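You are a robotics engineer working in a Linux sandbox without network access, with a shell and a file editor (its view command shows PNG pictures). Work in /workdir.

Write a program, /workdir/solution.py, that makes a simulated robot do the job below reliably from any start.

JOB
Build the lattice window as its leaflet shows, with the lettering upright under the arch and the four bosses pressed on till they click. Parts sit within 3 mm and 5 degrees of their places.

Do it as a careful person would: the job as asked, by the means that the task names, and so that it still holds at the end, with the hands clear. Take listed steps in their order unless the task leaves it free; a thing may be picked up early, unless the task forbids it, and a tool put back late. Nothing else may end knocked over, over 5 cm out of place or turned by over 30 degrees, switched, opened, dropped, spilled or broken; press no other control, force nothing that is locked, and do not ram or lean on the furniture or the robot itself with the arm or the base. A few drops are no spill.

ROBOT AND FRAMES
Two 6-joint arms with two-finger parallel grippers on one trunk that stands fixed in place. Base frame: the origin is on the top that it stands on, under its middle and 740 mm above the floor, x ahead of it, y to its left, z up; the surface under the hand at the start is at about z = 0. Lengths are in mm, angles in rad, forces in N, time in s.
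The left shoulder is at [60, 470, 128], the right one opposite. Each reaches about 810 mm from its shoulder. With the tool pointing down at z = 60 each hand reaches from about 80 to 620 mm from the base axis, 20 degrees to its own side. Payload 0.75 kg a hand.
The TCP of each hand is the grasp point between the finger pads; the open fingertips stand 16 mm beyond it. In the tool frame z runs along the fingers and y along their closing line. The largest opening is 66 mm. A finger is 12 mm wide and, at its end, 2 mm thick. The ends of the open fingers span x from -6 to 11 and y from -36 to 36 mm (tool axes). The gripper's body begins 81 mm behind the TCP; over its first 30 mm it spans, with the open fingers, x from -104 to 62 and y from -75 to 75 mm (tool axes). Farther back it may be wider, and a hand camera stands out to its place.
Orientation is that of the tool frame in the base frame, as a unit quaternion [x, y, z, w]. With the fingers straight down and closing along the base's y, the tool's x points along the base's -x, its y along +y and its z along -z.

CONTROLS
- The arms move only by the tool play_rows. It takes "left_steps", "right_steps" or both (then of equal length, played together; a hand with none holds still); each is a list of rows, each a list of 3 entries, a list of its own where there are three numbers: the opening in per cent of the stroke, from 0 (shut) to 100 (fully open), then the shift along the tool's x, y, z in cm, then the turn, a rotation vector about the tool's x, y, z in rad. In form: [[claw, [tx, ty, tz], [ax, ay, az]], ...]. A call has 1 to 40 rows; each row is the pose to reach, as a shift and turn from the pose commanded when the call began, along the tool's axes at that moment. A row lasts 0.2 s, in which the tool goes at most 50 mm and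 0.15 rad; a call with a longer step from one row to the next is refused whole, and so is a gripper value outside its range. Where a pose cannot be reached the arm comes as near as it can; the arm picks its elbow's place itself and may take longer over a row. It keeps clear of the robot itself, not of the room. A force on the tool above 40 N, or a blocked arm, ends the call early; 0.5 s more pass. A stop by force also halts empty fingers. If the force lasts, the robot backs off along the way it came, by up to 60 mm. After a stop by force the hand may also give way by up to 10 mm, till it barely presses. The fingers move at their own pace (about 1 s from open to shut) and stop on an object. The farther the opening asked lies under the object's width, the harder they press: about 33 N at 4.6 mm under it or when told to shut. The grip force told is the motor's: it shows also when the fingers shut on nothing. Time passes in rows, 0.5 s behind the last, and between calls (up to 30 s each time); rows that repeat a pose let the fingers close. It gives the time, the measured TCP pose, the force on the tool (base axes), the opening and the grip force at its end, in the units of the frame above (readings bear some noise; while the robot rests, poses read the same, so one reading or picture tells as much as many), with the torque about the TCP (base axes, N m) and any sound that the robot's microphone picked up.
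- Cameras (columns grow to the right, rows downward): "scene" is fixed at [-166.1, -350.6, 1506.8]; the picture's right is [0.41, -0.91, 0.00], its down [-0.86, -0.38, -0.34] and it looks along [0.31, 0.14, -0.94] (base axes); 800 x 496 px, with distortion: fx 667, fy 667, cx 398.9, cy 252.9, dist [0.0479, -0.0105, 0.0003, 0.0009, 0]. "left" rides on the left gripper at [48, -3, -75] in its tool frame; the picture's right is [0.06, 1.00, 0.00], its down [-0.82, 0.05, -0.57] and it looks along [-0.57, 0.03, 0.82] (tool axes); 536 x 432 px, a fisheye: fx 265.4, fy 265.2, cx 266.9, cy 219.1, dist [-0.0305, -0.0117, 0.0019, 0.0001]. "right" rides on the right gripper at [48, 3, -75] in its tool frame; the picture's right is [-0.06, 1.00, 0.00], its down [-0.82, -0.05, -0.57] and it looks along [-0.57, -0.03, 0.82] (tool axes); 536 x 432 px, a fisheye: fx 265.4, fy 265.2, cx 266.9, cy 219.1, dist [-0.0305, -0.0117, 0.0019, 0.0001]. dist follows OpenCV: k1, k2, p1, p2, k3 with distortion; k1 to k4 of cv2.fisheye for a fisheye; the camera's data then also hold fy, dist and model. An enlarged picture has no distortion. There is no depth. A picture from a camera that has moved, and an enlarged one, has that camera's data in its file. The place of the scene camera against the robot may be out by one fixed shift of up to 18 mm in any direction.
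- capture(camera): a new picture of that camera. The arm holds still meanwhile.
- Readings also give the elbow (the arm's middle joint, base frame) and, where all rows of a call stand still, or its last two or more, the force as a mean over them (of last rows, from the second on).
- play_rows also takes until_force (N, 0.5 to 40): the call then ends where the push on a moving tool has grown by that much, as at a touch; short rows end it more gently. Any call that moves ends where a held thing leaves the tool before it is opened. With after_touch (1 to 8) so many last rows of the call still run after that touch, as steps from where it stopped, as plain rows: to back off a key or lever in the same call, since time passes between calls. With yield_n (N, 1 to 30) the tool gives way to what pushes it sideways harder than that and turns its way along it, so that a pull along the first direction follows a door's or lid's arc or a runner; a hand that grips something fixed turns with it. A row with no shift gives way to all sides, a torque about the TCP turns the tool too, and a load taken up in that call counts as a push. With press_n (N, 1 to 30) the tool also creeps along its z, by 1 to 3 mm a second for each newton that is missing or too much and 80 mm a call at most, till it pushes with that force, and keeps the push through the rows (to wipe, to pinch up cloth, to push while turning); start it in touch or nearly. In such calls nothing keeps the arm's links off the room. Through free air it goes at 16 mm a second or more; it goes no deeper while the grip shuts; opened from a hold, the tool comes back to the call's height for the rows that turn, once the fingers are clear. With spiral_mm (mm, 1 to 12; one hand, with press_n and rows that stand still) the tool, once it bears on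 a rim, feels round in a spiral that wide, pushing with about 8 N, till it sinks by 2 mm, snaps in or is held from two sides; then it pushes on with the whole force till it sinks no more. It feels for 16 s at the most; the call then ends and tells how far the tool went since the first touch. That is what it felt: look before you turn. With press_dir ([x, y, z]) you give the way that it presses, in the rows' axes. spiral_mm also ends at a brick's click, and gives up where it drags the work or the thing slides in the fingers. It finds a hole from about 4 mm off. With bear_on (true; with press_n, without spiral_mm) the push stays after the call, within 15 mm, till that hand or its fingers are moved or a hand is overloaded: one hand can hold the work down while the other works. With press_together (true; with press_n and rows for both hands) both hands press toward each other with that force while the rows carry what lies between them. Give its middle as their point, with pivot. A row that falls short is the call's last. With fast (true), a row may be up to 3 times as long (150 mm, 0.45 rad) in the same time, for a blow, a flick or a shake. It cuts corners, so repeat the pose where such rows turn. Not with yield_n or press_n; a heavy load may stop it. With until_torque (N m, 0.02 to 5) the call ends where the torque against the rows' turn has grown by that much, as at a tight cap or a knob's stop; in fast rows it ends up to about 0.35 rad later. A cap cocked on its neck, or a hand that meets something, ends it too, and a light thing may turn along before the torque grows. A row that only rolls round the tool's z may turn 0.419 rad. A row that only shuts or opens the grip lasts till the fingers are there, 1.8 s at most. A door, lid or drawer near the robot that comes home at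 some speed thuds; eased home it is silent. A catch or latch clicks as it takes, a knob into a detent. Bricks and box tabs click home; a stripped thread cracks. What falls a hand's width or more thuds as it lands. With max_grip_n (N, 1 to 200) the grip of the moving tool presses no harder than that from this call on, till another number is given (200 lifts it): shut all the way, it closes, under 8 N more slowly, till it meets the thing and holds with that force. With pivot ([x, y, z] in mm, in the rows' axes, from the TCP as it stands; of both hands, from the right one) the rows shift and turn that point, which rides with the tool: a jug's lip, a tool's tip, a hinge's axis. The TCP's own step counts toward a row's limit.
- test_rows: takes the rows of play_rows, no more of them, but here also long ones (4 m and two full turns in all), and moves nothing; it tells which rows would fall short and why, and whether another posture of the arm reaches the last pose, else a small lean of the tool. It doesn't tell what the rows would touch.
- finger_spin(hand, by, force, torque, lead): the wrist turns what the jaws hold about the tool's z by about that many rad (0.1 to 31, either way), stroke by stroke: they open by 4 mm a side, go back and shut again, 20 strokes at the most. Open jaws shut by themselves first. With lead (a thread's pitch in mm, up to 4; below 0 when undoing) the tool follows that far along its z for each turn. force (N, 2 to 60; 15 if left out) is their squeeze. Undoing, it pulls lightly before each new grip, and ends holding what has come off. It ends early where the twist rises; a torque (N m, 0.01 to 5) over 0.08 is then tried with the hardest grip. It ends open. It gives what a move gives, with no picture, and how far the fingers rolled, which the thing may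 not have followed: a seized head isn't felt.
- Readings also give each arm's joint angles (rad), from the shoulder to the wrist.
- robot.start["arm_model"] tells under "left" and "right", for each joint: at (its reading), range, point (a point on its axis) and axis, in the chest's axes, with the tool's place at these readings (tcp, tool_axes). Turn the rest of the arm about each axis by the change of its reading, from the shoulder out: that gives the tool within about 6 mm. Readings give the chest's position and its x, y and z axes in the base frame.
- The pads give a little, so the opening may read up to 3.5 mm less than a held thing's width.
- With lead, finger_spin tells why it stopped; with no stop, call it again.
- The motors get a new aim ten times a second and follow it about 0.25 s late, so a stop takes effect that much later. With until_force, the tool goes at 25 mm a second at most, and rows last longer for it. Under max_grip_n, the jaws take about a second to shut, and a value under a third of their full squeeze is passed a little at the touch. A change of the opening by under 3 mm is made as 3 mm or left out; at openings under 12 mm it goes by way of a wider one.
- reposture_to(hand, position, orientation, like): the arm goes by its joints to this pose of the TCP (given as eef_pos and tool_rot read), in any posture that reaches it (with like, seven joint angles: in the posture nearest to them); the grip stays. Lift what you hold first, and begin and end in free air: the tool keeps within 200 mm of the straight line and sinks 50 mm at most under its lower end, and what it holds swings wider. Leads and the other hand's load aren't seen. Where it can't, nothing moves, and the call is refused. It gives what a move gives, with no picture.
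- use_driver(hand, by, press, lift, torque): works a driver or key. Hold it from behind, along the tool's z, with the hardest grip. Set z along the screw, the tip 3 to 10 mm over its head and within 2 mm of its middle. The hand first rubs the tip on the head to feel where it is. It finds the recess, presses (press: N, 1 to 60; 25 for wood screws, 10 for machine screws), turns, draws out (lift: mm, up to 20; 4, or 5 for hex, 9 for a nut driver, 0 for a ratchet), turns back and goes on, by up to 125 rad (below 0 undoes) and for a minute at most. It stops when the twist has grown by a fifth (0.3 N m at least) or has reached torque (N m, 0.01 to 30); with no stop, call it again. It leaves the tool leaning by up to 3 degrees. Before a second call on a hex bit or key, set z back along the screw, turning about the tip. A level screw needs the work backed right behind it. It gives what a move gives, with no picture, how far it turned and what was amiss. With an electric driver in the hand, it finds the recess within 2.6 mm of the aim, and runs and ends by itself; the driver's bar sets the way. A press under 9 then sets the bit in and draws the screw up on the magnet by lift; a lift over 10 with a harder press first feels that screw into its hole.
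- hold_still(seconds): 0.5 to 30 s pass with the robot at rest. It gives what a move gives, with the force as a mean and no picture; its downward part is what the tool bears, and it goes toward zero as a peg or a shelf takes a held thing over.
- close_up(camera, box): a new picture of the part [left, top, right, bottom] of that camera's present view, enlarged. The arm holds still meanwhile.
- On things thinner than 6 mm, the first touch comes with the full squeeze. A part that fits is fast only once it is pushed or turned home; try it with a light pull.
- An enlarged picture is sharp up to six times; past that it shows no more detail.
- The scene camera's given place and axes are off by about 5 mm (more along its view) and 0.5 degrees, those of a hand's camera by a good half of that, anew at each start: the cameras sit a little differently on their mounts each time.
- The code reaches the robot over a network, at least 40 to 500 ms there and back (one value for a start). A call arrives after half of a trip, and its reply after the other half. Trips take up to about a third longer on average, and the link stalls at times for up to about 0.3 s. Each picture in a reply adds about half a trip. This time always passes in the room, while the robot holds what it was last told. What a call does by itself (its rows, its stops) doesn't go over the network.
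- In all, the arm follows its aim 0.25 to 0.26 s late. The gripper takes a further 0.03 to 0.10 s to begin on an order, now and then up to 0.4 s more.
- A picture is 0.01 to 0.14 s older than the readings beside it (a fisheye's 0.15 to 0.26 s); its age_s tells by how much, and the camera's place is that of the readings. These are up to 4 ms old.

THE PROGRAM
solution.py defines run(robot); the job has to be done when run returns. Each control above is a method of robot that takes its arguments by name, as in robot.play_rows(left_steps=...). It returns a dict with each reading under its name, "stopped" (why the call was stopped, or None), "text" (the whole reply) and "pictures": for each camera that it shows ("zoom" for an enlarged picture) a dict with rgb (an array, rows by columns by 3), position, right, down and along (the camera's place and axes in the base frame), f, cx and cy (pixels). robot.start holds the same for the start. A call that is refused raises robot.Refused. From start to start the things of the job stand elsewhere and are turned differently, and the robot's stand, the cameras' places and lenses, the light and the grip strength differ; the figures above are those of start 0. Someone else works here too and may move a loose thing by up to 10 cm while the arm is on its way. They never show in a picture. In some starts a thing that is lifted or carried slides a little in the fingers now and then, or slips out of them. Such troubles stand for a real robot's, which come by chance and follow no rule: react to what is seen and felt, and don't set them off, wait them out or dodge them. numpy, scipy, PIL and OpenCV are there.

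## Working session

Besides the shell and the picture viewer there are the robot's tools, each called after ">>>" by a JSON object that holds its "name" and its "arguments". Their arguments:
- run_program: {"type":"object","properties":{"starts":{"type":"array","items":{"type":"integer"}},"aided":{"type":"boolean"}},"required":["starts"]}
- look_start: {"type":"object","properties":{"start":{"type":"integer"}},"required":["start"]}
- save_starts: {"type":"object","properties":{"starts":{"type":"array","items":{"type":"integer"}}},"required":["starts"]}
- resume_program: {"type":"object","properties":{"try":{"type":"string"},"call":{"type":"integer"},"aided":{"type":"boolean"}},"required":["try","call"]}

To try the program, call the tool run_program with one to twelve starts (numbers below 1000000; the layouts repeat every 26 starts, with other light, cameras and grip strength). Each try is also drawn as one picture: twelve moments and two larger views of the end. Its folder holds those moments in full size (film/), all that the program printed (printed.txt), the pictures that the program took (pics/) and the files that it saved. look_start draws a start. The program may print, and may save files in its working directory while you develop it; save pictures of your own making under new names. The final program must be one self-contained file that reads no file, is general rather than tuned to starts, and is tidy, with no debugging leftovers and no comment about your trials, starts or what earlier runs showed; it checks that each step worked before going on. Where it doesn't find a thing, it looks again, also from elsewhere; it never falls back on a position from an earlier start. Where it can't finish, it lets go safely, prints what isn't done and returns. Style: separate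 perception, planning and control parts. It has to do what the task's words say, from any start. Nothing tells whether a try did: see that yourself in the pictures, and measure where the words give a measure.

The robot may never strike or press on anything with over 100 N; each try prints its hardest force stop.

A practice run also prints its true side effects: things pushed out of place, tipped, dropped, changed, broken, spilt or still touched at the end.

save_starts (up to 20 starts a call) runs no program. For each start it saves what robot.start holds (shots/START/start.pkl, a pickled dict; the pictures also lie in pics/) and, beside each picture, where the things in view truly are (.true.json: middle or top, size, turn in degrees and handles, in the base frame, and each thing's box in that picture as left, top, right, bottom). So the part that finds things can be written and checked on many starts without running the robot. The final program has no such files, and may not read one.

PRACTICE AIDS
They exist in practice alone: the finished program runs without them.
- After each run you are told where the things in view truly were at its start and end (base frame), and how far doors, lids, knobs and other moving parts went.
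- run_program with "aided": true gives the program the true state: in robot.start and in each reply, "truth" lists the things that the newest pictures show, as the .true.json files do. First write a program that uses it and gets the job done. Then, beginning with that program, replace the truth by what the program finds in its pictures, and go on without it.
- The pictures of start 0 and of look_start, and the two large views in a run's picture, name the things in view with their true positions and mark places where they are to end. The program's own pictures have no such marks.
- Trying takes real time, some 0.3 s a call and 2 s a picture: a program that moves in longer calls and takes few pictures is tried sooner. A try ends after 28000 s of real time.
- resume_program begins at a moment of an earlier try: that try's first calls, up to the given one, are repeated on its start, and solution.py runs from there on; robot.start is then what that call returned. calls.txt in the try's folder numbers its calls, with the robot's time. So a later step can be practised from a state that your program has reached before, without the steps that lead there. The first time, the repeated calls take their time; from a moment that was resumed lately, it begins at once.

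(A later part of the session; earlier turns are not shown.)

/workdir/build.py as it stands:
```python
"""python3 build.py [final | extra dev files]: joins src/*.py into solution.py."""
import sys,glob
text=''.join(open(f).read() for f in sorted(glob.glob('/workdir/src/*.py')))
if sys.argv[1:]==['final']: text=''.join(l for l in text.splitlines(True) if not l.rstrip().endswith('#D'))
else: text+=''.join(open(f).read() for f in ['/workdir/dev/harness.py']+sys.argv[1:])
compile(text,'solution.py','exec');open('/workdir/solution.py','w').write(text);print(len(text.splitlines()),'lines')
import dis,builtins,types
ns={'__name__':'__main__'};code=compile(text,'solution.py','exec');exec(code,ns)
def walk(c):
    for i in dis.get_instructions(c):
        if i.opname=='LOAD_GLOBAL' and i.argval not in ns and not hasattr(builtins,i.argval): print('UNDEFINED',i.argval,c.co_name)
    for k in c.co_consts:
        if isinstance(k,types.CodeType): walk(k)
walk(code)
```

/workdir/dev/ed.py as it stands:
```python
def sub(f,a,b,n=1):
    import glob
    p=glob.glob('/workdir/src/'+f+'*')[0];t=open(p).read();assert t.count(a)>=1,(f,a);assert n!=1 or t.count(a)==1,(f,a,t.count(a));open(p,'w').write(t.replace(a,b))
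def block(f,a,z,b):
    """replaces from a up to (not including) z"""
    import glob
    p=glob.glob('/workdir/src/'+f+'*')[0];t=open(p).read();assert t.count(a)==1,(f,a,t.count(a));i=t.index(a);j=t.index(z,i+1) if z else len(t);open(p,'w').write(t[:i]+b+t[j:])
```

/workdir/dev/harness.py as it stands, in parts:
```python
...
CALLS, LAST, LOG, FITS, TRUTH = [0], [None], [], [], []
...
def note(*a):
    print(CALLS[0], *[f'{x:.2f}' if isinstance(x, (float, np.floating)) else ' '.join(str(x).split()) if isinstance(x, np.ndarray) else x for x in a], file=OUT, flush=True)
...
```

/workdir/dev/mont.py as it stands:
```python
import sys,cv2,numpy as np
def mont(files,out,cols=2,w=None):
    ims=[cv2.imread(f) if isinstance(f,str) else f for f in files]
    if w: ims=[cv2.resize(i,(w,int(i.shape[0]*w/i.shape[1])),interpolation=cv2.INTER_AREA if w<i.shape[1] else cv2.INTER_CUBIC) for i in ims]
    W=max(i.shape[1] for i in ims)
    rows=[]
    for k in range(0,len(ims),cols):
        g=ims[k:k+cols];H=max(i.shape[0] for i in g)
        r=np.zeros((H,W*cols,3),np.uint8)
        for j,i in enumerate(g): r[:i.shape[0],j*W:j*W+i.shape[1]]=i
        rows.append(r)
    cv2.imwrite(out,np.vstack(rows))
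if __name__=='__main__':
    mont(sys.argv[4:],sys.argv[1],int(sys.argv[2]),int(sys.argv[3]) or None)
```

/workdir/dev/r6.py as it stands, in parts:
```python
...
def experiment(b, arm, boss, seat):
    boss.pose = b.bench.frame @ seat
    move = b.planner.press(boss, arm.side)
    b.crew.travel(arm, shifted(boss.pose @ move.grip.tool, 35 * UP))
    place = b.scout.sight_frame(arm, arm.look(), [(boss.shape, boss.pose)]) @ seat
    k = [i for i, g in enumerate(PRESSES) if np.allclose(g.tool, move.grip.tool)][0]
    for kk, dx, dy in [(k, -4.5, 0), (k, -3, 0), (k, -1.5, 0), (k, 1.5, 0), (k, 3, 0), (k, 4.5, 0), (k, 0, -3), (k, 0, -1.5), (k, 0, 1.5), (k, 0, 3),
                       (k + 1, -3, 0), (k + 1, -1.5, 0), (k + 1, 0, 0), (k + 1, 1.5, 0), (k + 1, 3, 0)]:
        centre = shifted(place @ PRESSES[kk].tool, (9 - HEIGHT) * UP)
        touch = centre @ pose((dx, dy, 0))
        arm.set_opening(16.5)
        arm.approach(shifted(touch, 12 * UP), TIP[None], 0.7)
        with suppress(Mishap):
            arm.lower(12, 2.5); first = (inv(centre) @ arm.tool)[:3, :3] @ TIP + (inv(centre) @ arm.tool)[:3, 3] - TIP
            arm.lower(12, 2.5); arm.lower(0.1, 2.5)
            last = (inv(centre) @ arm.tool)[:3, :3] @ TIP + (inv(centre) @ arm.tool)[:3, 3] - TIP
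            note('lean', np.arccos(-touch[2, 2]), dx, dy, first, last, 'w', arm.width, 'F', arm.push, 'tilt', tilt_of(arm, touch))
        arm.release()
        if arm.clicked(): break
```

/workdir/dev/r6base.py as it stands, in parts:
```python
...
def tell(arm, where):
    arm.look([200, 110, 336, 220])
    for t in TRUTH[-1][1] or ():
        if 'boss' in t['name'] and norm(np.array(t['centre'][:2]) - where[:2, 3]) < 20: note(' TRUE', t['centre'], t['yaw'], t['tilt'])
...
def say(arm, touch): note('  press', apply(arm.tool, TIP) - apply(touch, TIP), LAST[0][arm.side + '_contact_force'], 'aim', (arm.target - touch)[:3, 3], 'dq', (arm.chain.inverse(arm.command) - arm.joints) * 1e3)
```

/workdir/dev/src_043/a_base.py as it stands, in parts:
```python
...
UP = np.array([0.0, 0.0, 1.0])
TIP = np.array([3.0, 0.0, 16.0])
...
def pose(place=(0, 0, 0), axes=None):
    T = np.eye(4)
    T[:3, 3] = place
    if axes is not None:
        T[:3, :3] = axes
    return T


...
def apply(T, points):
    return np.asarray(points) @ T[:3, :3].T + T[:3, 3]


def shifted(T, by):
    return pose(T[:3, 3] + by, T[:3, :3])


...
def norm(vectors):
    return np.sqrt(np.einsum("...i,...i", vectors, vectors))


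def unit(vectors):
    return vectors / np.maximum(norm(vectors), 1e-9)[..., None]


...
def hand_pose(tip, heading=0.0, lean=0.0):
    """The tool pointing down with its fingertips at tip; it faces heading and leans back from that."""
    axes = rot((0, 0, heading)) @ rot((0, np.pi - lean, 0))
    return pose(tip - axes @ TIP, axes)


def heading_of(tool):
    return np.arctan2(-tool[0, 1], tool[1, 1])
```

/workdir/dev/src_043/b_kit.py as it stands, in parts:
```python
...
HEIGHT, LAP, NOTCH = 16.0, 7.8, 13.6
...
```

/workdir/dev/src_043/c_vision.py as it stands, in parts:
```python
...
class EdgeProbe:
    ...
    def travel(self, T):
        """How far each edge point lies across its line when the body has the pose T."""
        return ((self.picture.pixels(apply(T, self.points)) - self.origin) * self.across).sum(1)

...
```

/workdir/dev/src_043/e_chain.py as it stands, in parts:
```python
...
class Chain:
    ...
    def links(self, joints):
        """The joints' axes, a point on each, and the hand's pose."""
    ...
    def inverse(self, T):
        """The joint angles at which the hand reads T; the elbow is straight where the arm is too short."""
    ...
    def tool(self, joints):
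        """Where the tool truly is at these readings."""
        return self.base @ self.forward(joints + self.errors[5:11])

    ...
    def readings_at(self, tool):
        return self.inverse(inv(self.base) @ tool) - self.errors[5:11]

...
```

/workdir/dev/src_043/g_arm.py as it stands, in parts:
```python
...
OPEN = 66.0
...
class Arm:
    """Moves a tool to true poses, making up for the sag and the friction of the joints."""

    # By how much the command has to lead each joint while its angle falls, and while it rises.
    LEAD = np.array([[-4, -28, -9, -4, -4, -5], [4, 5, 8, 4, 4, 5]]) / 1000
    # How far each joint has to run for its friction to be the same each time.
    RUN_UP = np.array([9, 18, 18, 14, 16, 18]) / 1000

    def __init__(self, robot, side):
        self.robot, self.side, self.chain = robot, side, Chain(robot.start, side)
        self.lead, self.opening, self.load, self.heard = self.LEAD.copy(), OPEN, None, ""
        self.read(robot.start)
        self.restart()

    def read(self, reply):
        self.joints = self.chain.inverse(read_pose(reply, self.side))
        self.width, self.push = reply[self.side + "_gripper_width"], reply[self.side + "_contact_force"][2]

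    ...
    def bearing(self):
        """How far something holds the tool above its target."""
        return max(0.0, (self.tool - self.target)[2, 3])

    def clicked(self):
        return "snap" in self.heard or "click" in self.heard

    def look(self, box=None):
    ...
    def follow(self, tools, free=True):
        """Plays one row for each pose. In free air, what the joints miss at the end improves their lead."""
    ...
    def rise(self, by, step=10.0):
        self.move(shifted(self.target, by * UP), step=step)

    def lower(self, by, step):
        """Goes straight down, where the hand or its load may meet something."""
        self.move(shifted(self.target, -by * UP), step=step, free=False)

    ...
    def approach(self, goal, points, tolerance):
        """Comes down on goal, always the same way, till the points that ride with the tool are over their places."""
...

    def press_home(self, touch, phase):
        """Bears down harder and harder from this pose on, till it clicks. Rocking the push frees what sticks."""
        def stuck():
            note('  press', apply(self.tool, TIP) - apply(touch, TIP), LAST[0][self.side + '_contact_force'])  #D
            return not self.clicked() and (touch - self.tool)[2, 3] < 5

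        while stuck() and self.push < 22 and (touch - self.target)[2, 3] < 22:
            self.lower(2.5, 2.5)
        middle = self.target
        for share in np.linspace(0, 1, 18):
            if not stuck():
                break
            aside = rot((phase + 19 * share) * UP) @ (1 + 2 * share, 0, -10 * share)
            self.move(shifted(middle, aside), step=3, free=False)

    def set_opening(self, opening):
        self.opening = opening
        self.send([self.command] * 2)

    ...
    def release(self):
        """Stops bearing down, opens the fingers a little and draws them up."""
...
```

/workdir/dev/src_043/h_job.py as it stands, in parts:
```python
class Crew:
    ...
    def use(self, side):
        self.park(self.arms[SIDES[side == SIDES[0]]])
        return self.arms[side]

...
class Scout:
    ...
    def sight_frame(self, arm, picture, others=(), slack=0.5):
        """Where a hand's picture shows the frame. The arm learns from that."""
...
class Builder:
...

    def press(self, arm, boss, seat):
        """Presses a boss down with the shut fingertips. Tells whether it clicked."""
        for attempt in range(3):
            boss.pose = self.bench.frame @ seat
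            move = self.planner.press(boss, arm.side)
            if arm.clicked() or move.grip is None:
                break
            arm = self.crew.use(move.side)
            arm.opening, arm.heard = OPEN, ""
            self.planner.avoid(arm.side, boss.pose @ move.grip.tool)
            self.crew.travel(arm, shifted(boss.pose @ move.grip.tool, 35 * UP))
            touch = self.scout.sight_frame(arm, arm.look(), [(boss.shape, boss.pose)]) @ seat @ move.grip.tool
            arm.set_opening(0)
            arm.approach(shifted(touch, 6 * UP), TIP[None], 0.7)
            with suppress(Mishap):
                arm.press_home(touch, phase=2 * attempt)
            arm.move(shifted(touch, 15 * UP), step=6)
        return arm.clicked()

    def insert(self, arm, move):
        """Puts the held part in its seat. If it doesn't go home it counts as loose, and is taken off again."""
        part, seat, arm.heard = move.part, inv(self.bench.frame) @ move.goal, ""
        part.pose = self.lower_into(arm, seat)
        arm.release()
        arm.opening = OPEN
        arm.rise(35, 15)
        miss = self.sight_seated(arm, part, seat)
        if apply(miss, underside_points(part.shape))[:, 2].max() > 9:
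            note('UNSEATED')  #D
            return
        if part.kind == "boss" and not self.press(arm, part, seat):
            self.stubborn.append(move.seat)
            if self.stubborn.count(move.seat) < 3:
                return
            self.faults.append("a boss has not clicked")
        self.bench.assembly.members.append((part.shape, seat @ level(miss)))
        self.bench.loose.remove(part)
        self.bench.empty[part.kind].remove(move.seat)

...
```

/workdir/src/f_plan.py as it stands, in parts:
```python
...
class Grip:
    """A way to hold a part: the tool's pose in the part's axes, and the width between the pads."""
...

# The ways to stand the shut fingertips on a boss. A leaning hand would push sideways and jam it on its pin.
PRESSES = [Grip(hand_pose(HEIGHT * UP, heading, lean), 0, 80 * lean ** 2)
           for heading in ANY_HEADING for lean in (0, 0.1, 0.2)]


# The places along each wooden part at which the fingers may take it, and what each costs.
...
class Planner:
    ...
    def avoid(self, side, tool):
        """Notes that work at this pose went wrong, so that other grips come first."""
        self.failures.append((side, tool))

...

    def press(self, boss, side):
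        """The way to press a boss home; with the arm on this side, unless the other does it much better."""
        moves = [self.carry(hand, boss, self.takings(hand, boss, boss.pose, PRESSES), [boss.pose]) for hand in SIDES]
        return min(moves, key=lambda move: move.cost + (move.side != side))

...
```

```bash
cd /workdir; grep -v appr runs/050_start41/notes.txt | cut -c1-150
```

```text
776 restored 025_start41 left [-1.2 -0.3 1.5 -0.1 0.8 0.8]
776 restored 025_start41 right [ 0.2 0.7 -1.3 -0.1 0.6 0.2]
778   frame 0.61 496.17 [0.2 0.4 0.6 0.6 0.1 4.9]
788    TEXT heard: snap
790 lean 0.10 -4.50 0 [-6. 0.3 -2.1] [-6.1 0.3 -1. ] w 17.70 F 16.50 tilt [0]
791    TEXT stopped in row 3 (right hand): the held thing left the tool; the commanded pose is now the measured one
791 Traceback (most recent call last):
  File "solution.py", line 2375, in run
    experiment(b, arm, boss, seat)
    ~~~~~~~~~~^^^^^^^^^^^^^^^^^^^^
  File "solution.py", line 2408, in experiment
    arm.release()
    ~~~~~~~~~~~^^
  File "solution.py", line 1771, in release
    self.lower(-self.bearing(), 10)
    ~~~~~~~~~~^^^^^^^^^^^^^^^^^^^^^
  File "solution.py", line 1710, in lower
    self.move(shifted(self.target, -by * UP), step=step, free=False)
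    ~~~~~~~~~^^^^^^^^^^^^^^^^^^^^^^^^^^^^^^^^^^^^^^^^^^^^^^^^^^^^^^^
  File "solution.py", line 1703, in move
    self.follow([T for a, b in zip(stations, stations[1:]) for T in sweep(self.chain, a, b, step)], free)
    ~~~~~~~~~~~^^^^^^^^^^^^^^^^^^^^^^^^^^^^^^^^^^^^^^^^^^^^^^^^^^^^^^^^^^^^^^^^^^^^^^^^^^^^^^^^^^^^^^^^^^
  File "solution.py", line 1684, in follow
    self.play(commands[1:])
    ~~~~~~~~~^^^^^^^^^^^^^^
  File "solution.py", line 1660, in play
    self.send(call)
    ~~~~~~~~~^^^^^^
  File "solution.py", line 2258, in send
    try: return _send(s, c, **k)
                ~~~~~^^^^^^^^^^^
  File "solution.py", line 1648, in send
    raise Mishap(f"the {self.side} arm was stopped: {reply['stopped']}")
<run_path>.Mishap: the right arm was stopped: stopped in row 3 (right hand): the held thing left the tool; the commanded pose is now the measured one
```

```bash
cd /workdir && python3 - <<'E'
s=open('dev/r6.py').read()
s=s.replace("arm.lower(12, 2.5); arm.lower(0.1, 2.5)","arm.lower(5, 2.5); arm.lower(0.1, 2.5)")
s=s.replace("        arm.release()\n","        with suppress(Mishap): arm.lower(-arm.bearing(), 10)\n        arm.set_opening(22); arm.rise(12, 6)\n")
s=s.replace("[(k, -4.5, 0),","[(k, -7, 0), (k, -4.5, 0),").replace("(k, 4.5, 0),","(k, 4.5, 0), (k, 7, 0),")
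open('dev/r6.py','w').write(s)
E
python3 build.py dev/r6base.py dev/r6.py;  python3 dev/mont.py dev/a.jpg 3 400 runs/049_start41/own/{787,803}.png runs/050_start41/own/790.png
```

```text
2410 lines
```

View /workdir/dev/a.jpg

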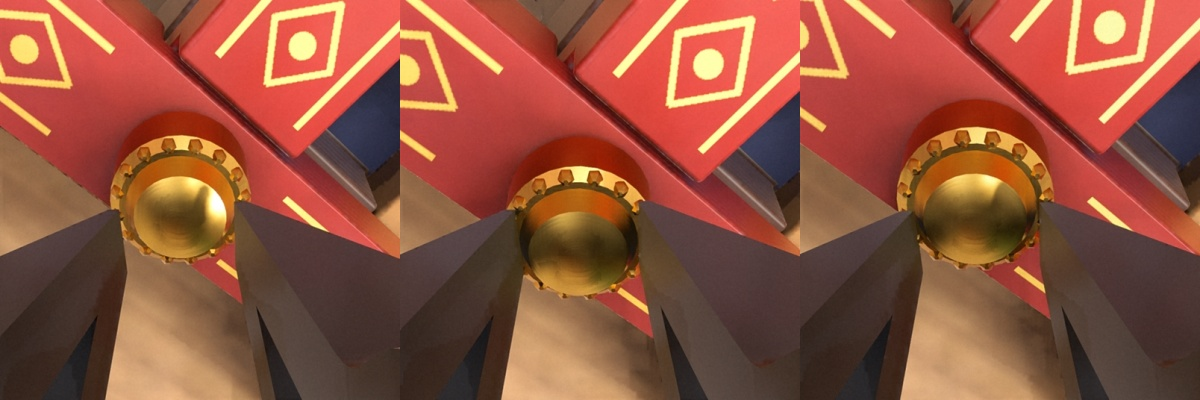

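>>> {"name": "resume_program", "arguments": {"try": "025_start41", "call": 776, "aided": true}}

```text
start 41: the program ran to its end; ended at 1867 s after 82 calls; force stops 0; side effects: none; picture: runs/051_start41/film.png
truly, at the start (base frame, mm): long lattice bar middle [219.0, 385.0, 8.0], turned -77.0 degrees; long lattice bar middle [276.0, 409.0, 8.0], turned -89.0 degrees; long lattice bar middle [101.0, 269.0, 8.0], turned 84.0 degrees; flowered lattice bar middle [152.0, 42.0, 8.0], turned 79.0 degrees; flowered lattice bar middle [302.0, -107.0, 8.0], turned 144.0 degrees; flowered lattice bar middle [479.0, -326.0, 8.0], turned -16.0 degrees; flowered lattice bar middle [367.0, -215.0, 8.0], turned 2.0 degrees; window jamb middle [103.0, -251.0, 8.0], turned -131.0 degrees; window jamb middle [371.0, -451.0, 8.0], turned -141.0 degrees; window sill middle [371.0, 379.0, 8.0], turned -90.0 degrees; arched lintel middle [508.0, 400.0, 8.0], turned -84.0 degrees; corner boss middle [448.0, 167.0, 8.0], turned 168.0 degrees; corner boss middle [453.0, 80.0, 8.0], turned 124.0 degrees; corner boss middle [602.0, -221.0, 8.0], turned -172.0 degrees; corner boss middle [427.0, -110.0, 8.0], turned -160.0 degrees; window frame middle [320.0, 100.0, 24.0], turned -90.0 degrees
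truly, at the end (base frame, mm): long lattice bar middle [359.0, 101.0, 14.0], turned -90.0 degrees; long lattice bar middle [321.0, 100.0, 14.0], turned -90.0 degrees; long lattice bar middle [283.0, 100.0, 14.0], turned 90.0 degrees; flowered lattice bar middle [321.0, 119.0, 14.0], turned -180.0 degrees; flowered lattice bar middle [321.0, 157.0, 14.0], turned 0.0 degrees; flowered lattice bar middle [321.0, 82.0, 14.0], turned -180.0 degrees; flowered lattice bar middle [321.0, 44.0, 14.0], turned -180.0 degrees; window jamb middle [320.0, 203.0, 30.0], turned 0.0 degrees; window jamb middle [321.0, -3.0, 30.0], turned -180.0 degrees; window sill middle [237.0, 100.0, 30.0], turned -90.0 degrees; arched lintel middle [417.0, 100.0, 30.0], turned -89.0 degrees; corner boss middle [404.0, 204.0, 47.0], turned -67.0 degrees; corner boss middle [236.0, 203.0, 47.0], turned 157.0 degrees; corner boss middle [405.0, -2.0, 47.0], turned 159.0 degrees; corner boss middle [237.0, -3.0, 47.0], turned -133.0 degrees; window frame middle [321.0, 100.0, 24.0], turned -90.0 degrees
```

```bash
cd /workdir; grep -v "appr\|held thing" runs/051_start41/notes.txt | cut -c1-150 | head -24; grep -n "def hand_pose" -A8 src/*.py
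```

```text
776 restored 025_start41 left [-1.2 -0.3 1.5 -0.1 0.8 0.8]
776 restored 025_start41 right [ 0.2 0.7 -1.3 -0.1 0.6 0.2]
778   frame 0.61 496.17 [0.2 0.4 0.6 0.6 0.1 4.9]
789 lean 0.10 -7 0 [-8.7 1. -3.2] [-9.7 0.7 -1.4] w 17.30 F 13.00 tilt [2]
803 lean 0.10 -4.50 0 [-5.5 0.1 -5.1] [-7.5 0.3 -3.2] w 16.10 F 4.20 tilt [0]
817 lean 0.10 -3 0 [-4. 0.8 -2.3] [-4.7 0.7 -2.1] w 17.70 F 15.70 tilt [0]
826 lean 0.10 -1.50 0 [-2.5 0.3 -2.3] [-2.7 0.3 -2.2] w 17.50 F 14.20 tilt [0]
841 lean 0.10 1.50 0 [ 0.9 0. -3.2] [ 0.4 0.4 -2.6] w 17.50 F 15.80 tilt [0]
852    TEXT heard: snap
855 lean 0.10 3 0 [ 3.7 0.2 -0.7] [3.1 0.2 2.9] w 20.30 F 13.10 tilt [0]
src/a_base.py:99:def hand_pose(tip, heading=0.0, lean=0.0):
src/a_base.py-100-    """The tool pointing down with its fingertips at tip; it faces heading and leans back from that."""
src/a_base.py-101-    axes = rot((0, 0, heading)) @ rot((0, np.pi - lean, 0))
src/a_base.py-102-    return pose(tip - axes @ TIP, axes)
src/a_base.py-103-
src/a_base.py-104-
src/a_base.py-105-def heading_of(tool):
src/a_base.py-106-    return np.arctan2(-tool[0, 1], tool[1, 1])
src/a_base.py-107-
```

```bash
cd /workdir; cat > dev/r6.py <<'E'
def experiment(b, arm, boss, seat):
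    boss.pose = b.bench.frame @ seat
    move = b.planner.press(boss, arm.side)
    b.crew.travel(arm, shifted(boss.pose @ move.grip.tool, 35 * UP))
    place = b.scout.sight_frame(arm, arm.look(), [(boss.shape, boss.pose)]) @ seat
    touch = shifted(place @ move.grip.tool, (11 - HEIGHT) * UP)
    arm.set_opening(16.5)
    arm.approach(shifted(touch, 10 * UP), TIP[None], 0.7)
    tell(arm, touch)
    inward = unit((arm.chain.shoulder - touch[:3, 3]) * (1, 1, 0))
    with suppress(Mishap):
        for d in (8, 3, 3, 3, 3):
            arm.lower(d, 2.5); say(arm, touch)
        tell(arm, touch)
        for _ in range(8):
            if arm.clicked(): break
            arm.move(shifted(arm.target, 0.5 * inward), step=3, free=False); say(arm, touch); tell(arm, touch)
    with suppress(Mishap): arm.lower(-arm.bearing(), 10)
    arm.set_opening(22); arm.rise(12, 6); tell(arm, touch)
E
python3 build.py dev/r6base.py dev/r6.py
```

```text
2406 lines
```

>>> {"name": "resume_program", "arguments": {"try": "025_start41", "call": 776, "aided": true}}

```text
start 41: the program ran to its end; ended at 1754 s after 36 calls; force stops 0; side effects: none; picture: runs/052_start41/film.png
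truly, at the start (base frame, mm): long lattice bar middle [219.0, 385.0, 8.0], turned -77.0 degrees; long lattice bar middle [276.0, 409.0, 8.0], turned -89.0 degrees; long lattice bar middle [101.0, 269.0, 8.0], turned 84.0 degrees; flowered lattice bar middle [152.0, 42.0, 8.0], turned 79.0 degrees; flowered lattice bar middle [302.0, -107.0, 8.0], turned 144.0 degrees; flowered lattice bar middle [479.0, -326.0, 8.0], turned -16.0 degrees; flowered lattice bar middle [367.0, -215.0, 8.0], turned 2.0 degrees; window jamb middle [103.0, -251.0, 8.0], turned -131.0 degrees; window jamb middle [371.0, -451.0, 8.0], turned -141.0 degrees; window sill middle [371.0, 379.0, 8.0], turned -90.0 degrees; arched lintel middle [508.0, 400.0, 8.0], turned -84.0 degrees; corner boss middle [448.0, 167.0, 8.0], turned 168.0 degrees; corner boss middle [453.0, 80.0, 8.0], turned 124.0 degrees; corner boss middle [602.0, -221.0, 8.0], turned -172.0 degrees; corner boss middle [427.0, -110.0, 8.0], turned -160.0 degrees; window frame middle [320.0, 100.0, 24.0], turned -90.0 degrees
truly, at the end (base frame, mm): long lattice bar middle [359.0, 101.0, 14.0], turned -90.0 degrees; long lattice bar middle [321.0, 100.0, 14.0], turned -90.0 degrees; long lattice bar middle [283.0, 100.0, 14.0], turned 90.0 degrees; flowered lattice bar middle [321.0, 119.0, 14.0], turned -180.0 degrees; flowered lattice bar middle [321.0, 157.0, 14.0], turned 0.0 degrees; flowered lattice bar middle [321.0, 82.0, 14.0], turned -180.0 degrees; flowered lattice bar middle [321.0, 44.0, 14.0], turned -180.0 degrees; window jamb middle [320.0, 203.0, 30.0], turned 0.0 degrees; window jamb middle [321.0, -3.0, 30.0], turned -180.0 degrees; window sill middle [237.0, 99.0, 30.0], turned -89.0 degrees;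 arched lintel middle [417.0, 100.0, 30.0], turned -89.0 degrees; corner boss middle [404.0, 204.0, 47.0], turned -67.0 degrees; corner boss middle [236.0, 203.0, 47.0], turned 157.0 degrees; corner boss middle [405.0, -2.0, 48.0], turned 163.0 degrees; corner boss middle [237.0, -3.0, 47.0], turned -133.0 degrees; window frame middle [321.0, 101.0, 24.0], turned -90.0 degrees
```

```bash
cd /workdir && grep -v "appr\|held thing" runs/052_start41/notes.txt | cut -c1-150 | tail -n +4 | head -30
```

```text
786  TRUE [405.0, -2.0, 48.0] 164.00 0
787   press [0.1 0.7 1.4] [8.8, 11.3, 9.0] aim [ 0. -0. 2.] dq [-0.2 13.8 1.8 -4.5 -0.8 -4.3]
788   press [0.3 0.9 0.9] [9.0, 13.2, 11.3] aim [ 0.1 -0. -1. ] dq [-0.5 15.1 7.6 -3.4 -6.2 -4.6]
789   press [0.4 1. 0.8] [9.2, 12.3, 16.0] aim [ 0.1 -0. -4. ] dq [-0.3 19.6 8.7 -4.1 -9. -4.3]
790   press [0.4 1. 0.8] [5.6, 7.3, 15.9] aim [ 0.1 -0. -7. ] dq [ -0.1 24.2 9.9 -4.8 -12.1 -3.9]
791   press [0.4 0.9 0.7] [3.6, 4.7, 17.9] aim [ 0.1 -0. -10. ] dq [ -0.3 28.1 12.2 -3.8 -16.6 -2.4]
792  TRUE [405.0, -2.0, 48.0] 164.00 0
793   press [0.4 1. 0.8] [4.9, 6.6, 9.8] aim [ -0.2 -0.4 -10. ] dq [ -0.1 7.1 11.3 -4.5 -13.4 -1.4]
794  TRUE [405.0, -2.0, 48.0] 164.00 0
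795   press [0.4 1. 0.9] [13.2, 18.4, 8.3] aim [ -0.5 -0.8 -10. ] dq [-0.1 3.4 -0.4 -4.6 -0.7 -3.3]
796  TRUE [405.0, -2.0, 48.0] 164.00 0
797   press [0.4 1. 0.9] [-5.0, -6.7, 1.3] aim [ -0.8 -1.2 -10. ] dq [-0.1 0.7 4.7 -4.6 -3. -3.3]
798  TRUE [405.0, -2.0, 48.0] 164.00 0
799   press [0.4 0.9 0.9] [4.2, 5.5, 5.5] aim [ -1.1 -1.6 -10. ] dq [-0. -1.6 8.9 -4.6 -5. -3.2]
800  TRUE [405.0, -2.0, 48.0] 164.00 0
801   press [0.4 0.9 0.9] [4.3, 6.3, 5.3] aim [ -1.4 -2. -10. ] dq [-0. -4.2 13.9 -4.7 -7.3 -3.2]
802  TRUE [405.0, -2.0, 48.0] 164.00 0
803   press [0.4 0.8 0.9] [13.6, 18.6, 9.1] aim [ -1.7 -2.4 -10. ] dq [-0.3 -4.6 14.5 -3.6 -5.9 -3.6]
804  TRUE [405.0, -2.0, 48.0] 164.00 1
805   press [0.4 0.8 0.9] [13.2, 17.7, 8.4] aim [ -2. -2.8 -10. ] dq [-0.3 -7.2 19.4 -3.6 -8.2 -3.6]
806  TRUE [405.0, -2.0, 48.0] 164.00 1
807   press [0. 0. 0.6] [14.0, 18.3, 7.9] aim [ -2.3 -3.2 -10. ] dq [ 0.2 -2.1 8.7 -4.3 0.2 -3.1]
808  TRUE [405.0, -3.0, 48.0] 164.00 1
812  TRUE [405.0, -2.0, 48.0] 163.00 0
```

```bash
cd /workdir; sed -n 1,75p src/e_chain.py
```

```text
# ======================================================================================
# Planning
# ======================================================================================


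class Chain:
    """An arm's kinematics, with the errors of its readings as they are learnt from its camera."""

    JOINTS = [0, 1, 3, 4, 5, 6]
    # How large the errors may be: shift and tilt of the base, zeros of the joints, shift and turn of the camera.
    PRIOR = np.r_[15, 15, 5, 0.01, 0.01, [0.04] * 5, 0.06, [3] * 3, [0.005] * 3]
    UNEXPLAINED = np.diag([0.3] * 3 + [0.0015] * 3) ** 2

    def __init__(self, start, side):
        model = start["arm_model"][side]
        chest = np.round(start["chest position"])
        self.limits = np.array(model["range"])[self.JOINTS]
        self.axes = unit(np.array(model["axis"], float)[self.JOINTS])
        self.points = np.array(model["point"])[self.JOINTS] + chest
        self.hand = pose(chest + model["tcp"], Rotation.from_matrix(np.transpose(model["tool_axes"])).as_matrix())
        self.axes, self.points, self.hand = self.links(-np.array(model["at"])[self.JOINTS])
        self.shoulder, self.ahead = self.points[1], np.cross(self.axes[1], UP)
        self.bones = [complex(v @ self.ahead, v[2]) for v in np.diff(self.points[[1, 2, 4]], axis=0)]
        self.limits[2, 0] = np.angle(self.bones[1] / self.bones[0])
        self.wrist = apply(inv(self.hand), self.points[4])
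        self.mount = inv(read_pose(start, side)) @ Picture(start["pictures"][side]).pose
        self.errors, self.covariance = np.zeros(len(self.PRIOR)), np.diag(self.PRIOR ** 2)
        self.base = np.eye(4)
        self.sightings = []

    def links(self, joints):
        """The joints' axes, a point on each, and the hand's pose."""
        T, axes, points = np.eye(4), [], []
        for axis, point, angle in zip(self.axes, self.points, joints):
            axes.append(T[:3, :3] @ axis)
            points.append(apply(T, point))
            turn = rot(axis * angle)
            T = T @ pose(point - turn @ point, turn)
        return np.array(axes), np.array(points), T @ self.hand

    def forward(self, joints):
        return self.links(joints)[2]

    def inverse(self, T):
        """The joint angles at which the hand reads T; the elbow is straight where the arm is too short."""
        upper, fore = self.bones
        x, y, z = apply(T, self.wrist) - self.shoulder
        goal = complex(np.hypot(x, y), z)
        cosine = (abs(goal) ** 2 - abs(upper) ** 2 - abs(fore) ** 2) / (2 * abs(upper * fore))
        waist = np.angle(complex(x, y) / complex(*self.ahead[:2])) * self.axes[0, 2]
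        elbow = np.arccos(np.clip(cosine, -1, 1)) + np.angle(fore / upper)
        shoulder = np.angle((upper + fore * np.exp(-1j * elbow)) / goal)
        carried = rot(self.axes[0] * waist) @ rot(self.axes[1] * (shoulder + elbow))
        basis = np.array([self.axes[3], self.axes[4], np.cross(self.axes[3], self.axes[4])])
        N = basis @ carried.T @ T[:3, :3] @ self.hand[:3, :3].T @ basis.T
        return np.array([waist, shoulder, elbow, np.arctan2(N[1, 0], -N[2, 0]), np.arccos(np.clip(N[0, 0], -1, 1)),
                         np.arctan2(N[0, 1], N[0, 2]) * np.sign(self.axes[3] @ self.axes[5])])

    def tool(self, joints):
        """Where the tool truly is at these readings."""
        return self.base @ self.forward(joints + self.errors[5:11])

    def camera(self, joints):
        return self.tool(joints) @ motion(self.errors[11:]) @ self.mount

    def readings_at(self, tool):
        return self.inverse(inv(self.base) @ tool) - self.errors[5:11]

    def joints_for(self, tool, spare=0.0):
        """The readings at which the tool truly has this pose, or None if a joint has not that much to spare."""
        joints = self.readings_at(tool)
        room = np.minimum(joints - self.limits[:, 0], self.limits[:, 1] - joints)
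        return joints if (room > np.array([1, 1, 2.5, 1, 1, 1]) * (spare + 0.05)).all() else None

    def within_reach(self, tool):
```

```bash
cd /workdir && cat >> dev/r6base.py <<'E'
def torques(arm):
    axes, points, T = arm.chain.links(arm.joints)
    F, M = np.array(LAST[0][arm.side + '_contact_force']), np.array(LAST[0][arm.side + '_torque'])
    return -(np.cross(axes, (T[:3, 3] - points) / 1000) @ F + axes @ M)
def say(arm, touch): note('  press', apply(arm.tool, TIP) - apply(touch, TIP), LAST[0][arm.side + '_contact_force'], 'dq', ((arm.chain.inverse(arm.command) - arm.joints) * 1e3)[[1, 2, 4]], 'tau', torques(arm)[[1, 2, 4]], 'q', ((arm.joints - arm.chain.readings_at(touch)) * 1e3)[[1, 2, 4]])
E
cat > dev/r6.py <<'E'
def experiment(b, arm, boss, seat):
    boss.pose = b.bench.frame @ seat
    move = b.planner.press(boss, arm.side)
    b.crew.travel(arm, shifted(boss.pose @ move.grip.tool, 35 * UP))
    place = b.scout.sight_frame(arm, arm.look(), [(boss.shape, boss.pose)]) @ seat
    touch = shifted(place @ move.grip.tool, (11 - HEIGHT) * UP)
    arm.set_opening(16.5)
    arm.approach(shifted(touch, 10 * UP), TIP[None], 0.7)
    with suppress(Mishap):
        arm.lower(10, 2.5); say(arm, touch)
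        q = arm.aim
        axes, points, T = arm.chain.links(q)
        give = -np.cross(axes, (apply(T, TIP) - points) / 1000)[:, 2] / [80, 280, 230, 20, 60, 10]
        note(give * 1e3)
        for force in range(3, 31, 3):
            if arm.clicked(): break
            arm.follow([arm.chain.tool(q + force * give)], free=False); say(arm, touch); tell(arm, touch)
    with suppress(Mishap): arm.move(touch, step=10, free=False)
    arm.set_opening(22); arm.rise(12, 6); tell(arm, touch)
E
python3 build.py dev/r6base.py dev/r6.py
```

```text
2411 lines
```

>>> {"name": "resume_program", "arguments": {"try": "025_start41", "call": 776, "aided": true}}

```text
start 41: the program ran to its end; ended at 1746 s after 26 calls; force stops 0; side effects: none; picture: runs/053_start41/film.png
truly, at the start (base frame, mm): long lattice bar middle [219.0, 385.0, 8.0], turned -77.0 degrees; long lattice bar middle [276.0, 409.0, 8.0], turned -89.0 degrees; long lattice bar middle [101.0, 269.0, 8.0], turned 84.0 degrees; flowered lattice bar middle [152.0, 42.0, 8.0], turned 79.0 degrees; flowered lattice bar middle [302.0, -107.0, 8.0], turned 144.0 degrees; flowered lattice bar middle [479.0, -326.0, 8.0], turned -16.0 degrees; flowered lattice bar middle [367.0, -215.0, 8.0], turned 2.0 degrees; window jamb middle [103.0, -251.0, 8.0], turned -131.0 degrees; window jamb middle [371.0, -451.0, 8.0], turned -141.0 degrees; window sill middle [371.0, 379.0, 8.0], turned -90.0 degrees; arched lintel middle [508.0, 400.0, 8.0], turned -84.0 degrees; corner boss middle [448.0, 167.0, 8.0], turned 168.0 degrees; corner boss middle [453.0, 80.0, 8.0], turned 124.0 degrees; corner boss middle [602.0, -221.0, 8.0], turned -172.0 degrees; corner boss middle [427.0, -110.0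, 8.0], turned -160.0 degrees; window frame middle [320.0, 100.0, 24.0], turned -90.0 degrees
truly, at the end (base frame, mm): long lattice bar middle [359.0, 101.0, 14.0], turned -90.0 degrees; long lattice bar middle [321.0, 100.0, 14.0], turned -90.0 degrees; long lattice bar middle [283.0, 100.0, 14.0], turned 90.0 degrees; flowered lattice bar middle [321.0, 119.0, 14.0], turned -180.0 degrees; flowered lattice bar middle [321.0, 157.0, 14.0], turned 0.0 degrees; flowered lattice bar middle [321.0, 82.0, 14.0], turned -180.0 degrees; flowered lattice bar middle [321.0, 44.0, 14.0], turned -180.0 degrees; window jamb middle [320.0, 203.0, 30.0], turned 0.0 degrees; window jamb middle [321.0, -3.0, 30.0], turned -180.0 degrees; window sill middle [237.0, 99.0, 30.0], turned -89.0 degrees; arched lintel middle [417.0, 100.0, 30.0], turned -90.0 degrees; corner boss middle [404.0, 204.0, 47.0], turned -67.0 degrees; corner boss middle [236.0, 203.0, 47.0], turned 157.0 degrees; corner boss middle [405.0, -2.0, 47.0], turned 164.0 degrees; corner boss middle [237.0, -3.0, 47.0], turned -133.0 degrees; window frame middle [321.0, 101.0, 24.0], turned -90.0 degrees
```

```bash
cd /workdir && grep -v "appr\|held thing" runs/053_start41/notes.txt | cut -c1-150 | tail -n +4 | head -30
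```

```text
788   press [0.6 0.5 1.9] [6.2, 8.2, 6.1] dq [15.3 -0.6 1.2] tau [3.8 3.8 1.8] q [-1. -4.3 1.2]
788 [-0. 2.1 1.4 -0. 0.3 -0. ]
789   press [0.4 0.4 0.7] [5.5, 6.6, 7.5] dq [24.1 -5.4 11. ] tau [4.9 4.3 1.9] q [-3.6 4.6 -6.4]
790  TRUE [405.0, -3.0, 48.0] 163.00 0
791   press [0.1 0.3 0.4] [7.2, 9.3, 13.2] dq [29.2 -0.4 11.2] tau [8.3 6.7 2.5] q [-2.5 3.7 -4.4]
792  TRUE [405.0, -3.0, 48.0] 163.00 1
793   press [-0.1 0.4 0.4] [8.7, 10.3, 14.3] dq [35.6 3.3 13.5] tau [9.2 7.6 3.1] q [-2.7 4.1 -4.6]
794  TRUE [405.0, -3.0, 48.0] 163.00 1
795   press [-0.9 -0.3 -0.1] [4.1, 4.6, 12.0] dq [36.5 16.3 3.1] tau [7.4 5.2 1.5] q [ 2.6 -4.7 7.9]
796  TRUE [405.0, -3.0, 48.0] 164.00 4
797    TEXT heard: snap
797   press [-1. -0.3 -0.9] [-2.9, -1.8, 15.1] dq [42.8 17.6 7.7] tau [ 8.5 4.1 -0.4] q [ 2.5 -1.9 5.1]
798  TRUE [405.0, -2.0, 47.0] 164.00 2
802  TRUE [405.0, -2.0, 47.0] 164.00 0
```

```bash
cd /workdir && cat dev/ed.py && cat > dev/p1.py <<'E'
exec(open('/workdir/dev/ed.py').read())
sub('f_plan', '''# The ways to stand the shut fingertips on a boss. A leaning hand would push sideways and jam it on its pin.
PRESSES = [Grip(hand_pose(HEIGHT * UP, heading, lean), 0, 80 * lean ** 2)
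           for heading in ANY_HEADING for lean in (0, 0.1, 0.2)]

''', '''# The ways to stand the fingertips on the flange of a boss, astride its cap; pushed on the cap, it can tilt and jam.
# Leaning fingertips touch with their rear edge, so they stand further ahead.
PRESSES = [Grip(hand_pose(11 * UP, heading, lean) @ pose((-ahead, 0, 0)), 16.5, 80 * lean ** 2)
           for heading in ANY_HEADING for lean, ahead in ((0, 0), (0.1, 3), (0.2, 3))]
''')
block('g_arm', '    def press_home(', '    def set_opening(', '''    def press_home(self, touch, slant):
        """Bears down harder and harder from this pose on, till it clicks.

        Each joint is wound up by its share of the load, so that the push slants away from the shoulder only as asked.
        """
        self.move(touch, step=2.5, free=False)
        joints = self.aim
        axes, points, hand = self.chain.links(joints)
        tip = apply(hand, TIP)
        way = slant * unit((tip - self.chain.shoulder) * (1, 1, 0)) - UP
        give = np.cross(axes, tip - points) @ way / self.STIFFNESS
        for force in range(3, 37, 3):
            note('  press', apply(self.tool, TIP) - apply(touch, TIP), LAST[0][self.side + '_contact_force'], float(force - 3), float(slant), self.width, np.arccos(-touch[2, 2]), heading_of(touch), way[:2] / slant * 100, norm((tip - self.chain.shoulder)[:2]))  #D
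            if self.clicked() or self.push > 32 or (touch - self.tool)[2, 3] > 5:
                break
            self.follow([self.chain.tool(joints + force * give)], free=False)

    def let_up(self, touch):
        """Ends a push. The robot may take what was pressed for a held thing, and stop where it leaves the fingers."""
        for _ in range(3):
            with suppress(Mishap):
                self.move(touch, shifted(touch, 20 * UP), step=6)
                break

''')
sub('g_arm', '''    RUN_UP = np.array([9, 18, 18, 14, 16, 18]) / 1000
''', '''    RUN_UP = np.array([9, 18, 18, 14, 16, 18]) / 1000
    # The torque of each joint for each rad by which it is held back, in N mm.
    STIFFNESS = np.array([80, 280, 230, 20, 60, 10]) * 1000
''')
sub('g_arm', '''reply[self.side + "_contact_force"][2]''', '''norm(reply[self.side + "_contact_force"])''')
block('h_job', '    def press(', '    def insert(', '''    def press(self, arm, boss, seat):
        """Presses a boss down, with another slant each time in case it binds on its pin. Tells whether it clicked."""
        for slant in (0.1, -0.15, 0.35, 0.1):
            slant = (0.1, -0.15, 0.35)[CALLS[0] % 3]  #D
            boss.pose = self.bench.frame @ seat
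            move = self.planner.press(boss, arm.side)
            if arm.clicked() or move.grip is None:
                break
            arm = self.crew.use(move.side)
            arm.opening, arm.heard = OPEN, ""
            self.planner.avoid(arm.side, boss.pose @ move.grip.tool)
            self.crew.travel(arm, shifted(boss.pose @ move.grip.tool, 40 * UP))
            touch = self.scout.sight_frame(arm, arm.look(), [(boss.shape, boss.pose)]) @ seat @ move.grip.tool
            arm.set_opening(move.grip.width)
            arm.approach(shifted(touch, 9 * UP), TIP[None], 0.6)
            with suppress(Mishap):
                arm.press_home(touch, slant)
            arm.look([200, 110, 336, 220])  #D
            arm.let_up(touch)
        return arm.clicked()

''')
E
python3 dev/p1.py; grep -n "^def norm" -A3 src/a_base.py; grep -n "\.push" src/*.py; python3 build.py; awk 'length>120 && !/#D/' src/*.py; sed -n '/def takings/,/^$/p;/def carry/,/return/p' src/f_plan.py
```

```text
def sub(f,a,b,n=1):
    import glob
    p=glob.glob('/workdir/src/'+f+'*')[0];t=open(p).read();assert t.count(a)>=1,(f,a);assert n!=1 or t.count(a)==1,(f,a,t.count(a));open(p,'w').write(t.replace(a,b))
def block(f,a,z,b):
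    """replaces from a up to (not including) z"""
    import glob
    p=glob.glob('/workdir/src/'+f+'*')[0];t=open(p).read();assert t.count(a)==1,(f,a,t.count(a));i=t.index(a);j=t.index(z,i+1) if z else len(t);open(p,'w').write(t[:i]+b+t[j:])
83:def norm(vectors):
84-    return np.sqrt(np.einsum("...i,...i", vectors, vectors))
85-
86-
src/g_arm.py:46:        self.width, self.push = reply[self.side + "_gripper_width"], norm(reply[self.side + "_contact_force"])
src/g_arm.py:200:            if self.clicked() or self.push > 32 or (touch - self.tool)[2, 3] > 5:
2359 lines
    def takings(self, side, part, start, grips=None):
        grips = grips_of(part) if grips is None else grips
        return self.rated(side, grips, start, Obstacles(self.bench.bodies(but=part)))

    def carry(self, side, part, takings, goals):
        """The cheapest move of one arm that takes the part in one of these ways to one of the goals."""
        obstacles = Obstacles(self.bench.bodies(but=part))
        return min((Move(grip.cost, side, part, grip, goal) for goal in goals
```

```bash
cd /workdir && cat > dev/p1.py <<'E'
exec(open('/workdir/dev/ed.py').read())
sub('g_arm', '''        for _ in range(3):
            with suppress(Mishap):
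                self.move(touch, shifted(touch, 20 * UP), step=6)
                break
''', '''        for height in (0, 8, 20):
            with suppress(Mishap):
                self.move(shifted(touch, height * UP), step=6, free=False)
''')
sub('g_arm', 'self.push > 32', 'self.push > 34')
E
python3 dev/p1.py; python3 build.py
```

```text
2358 lines
```

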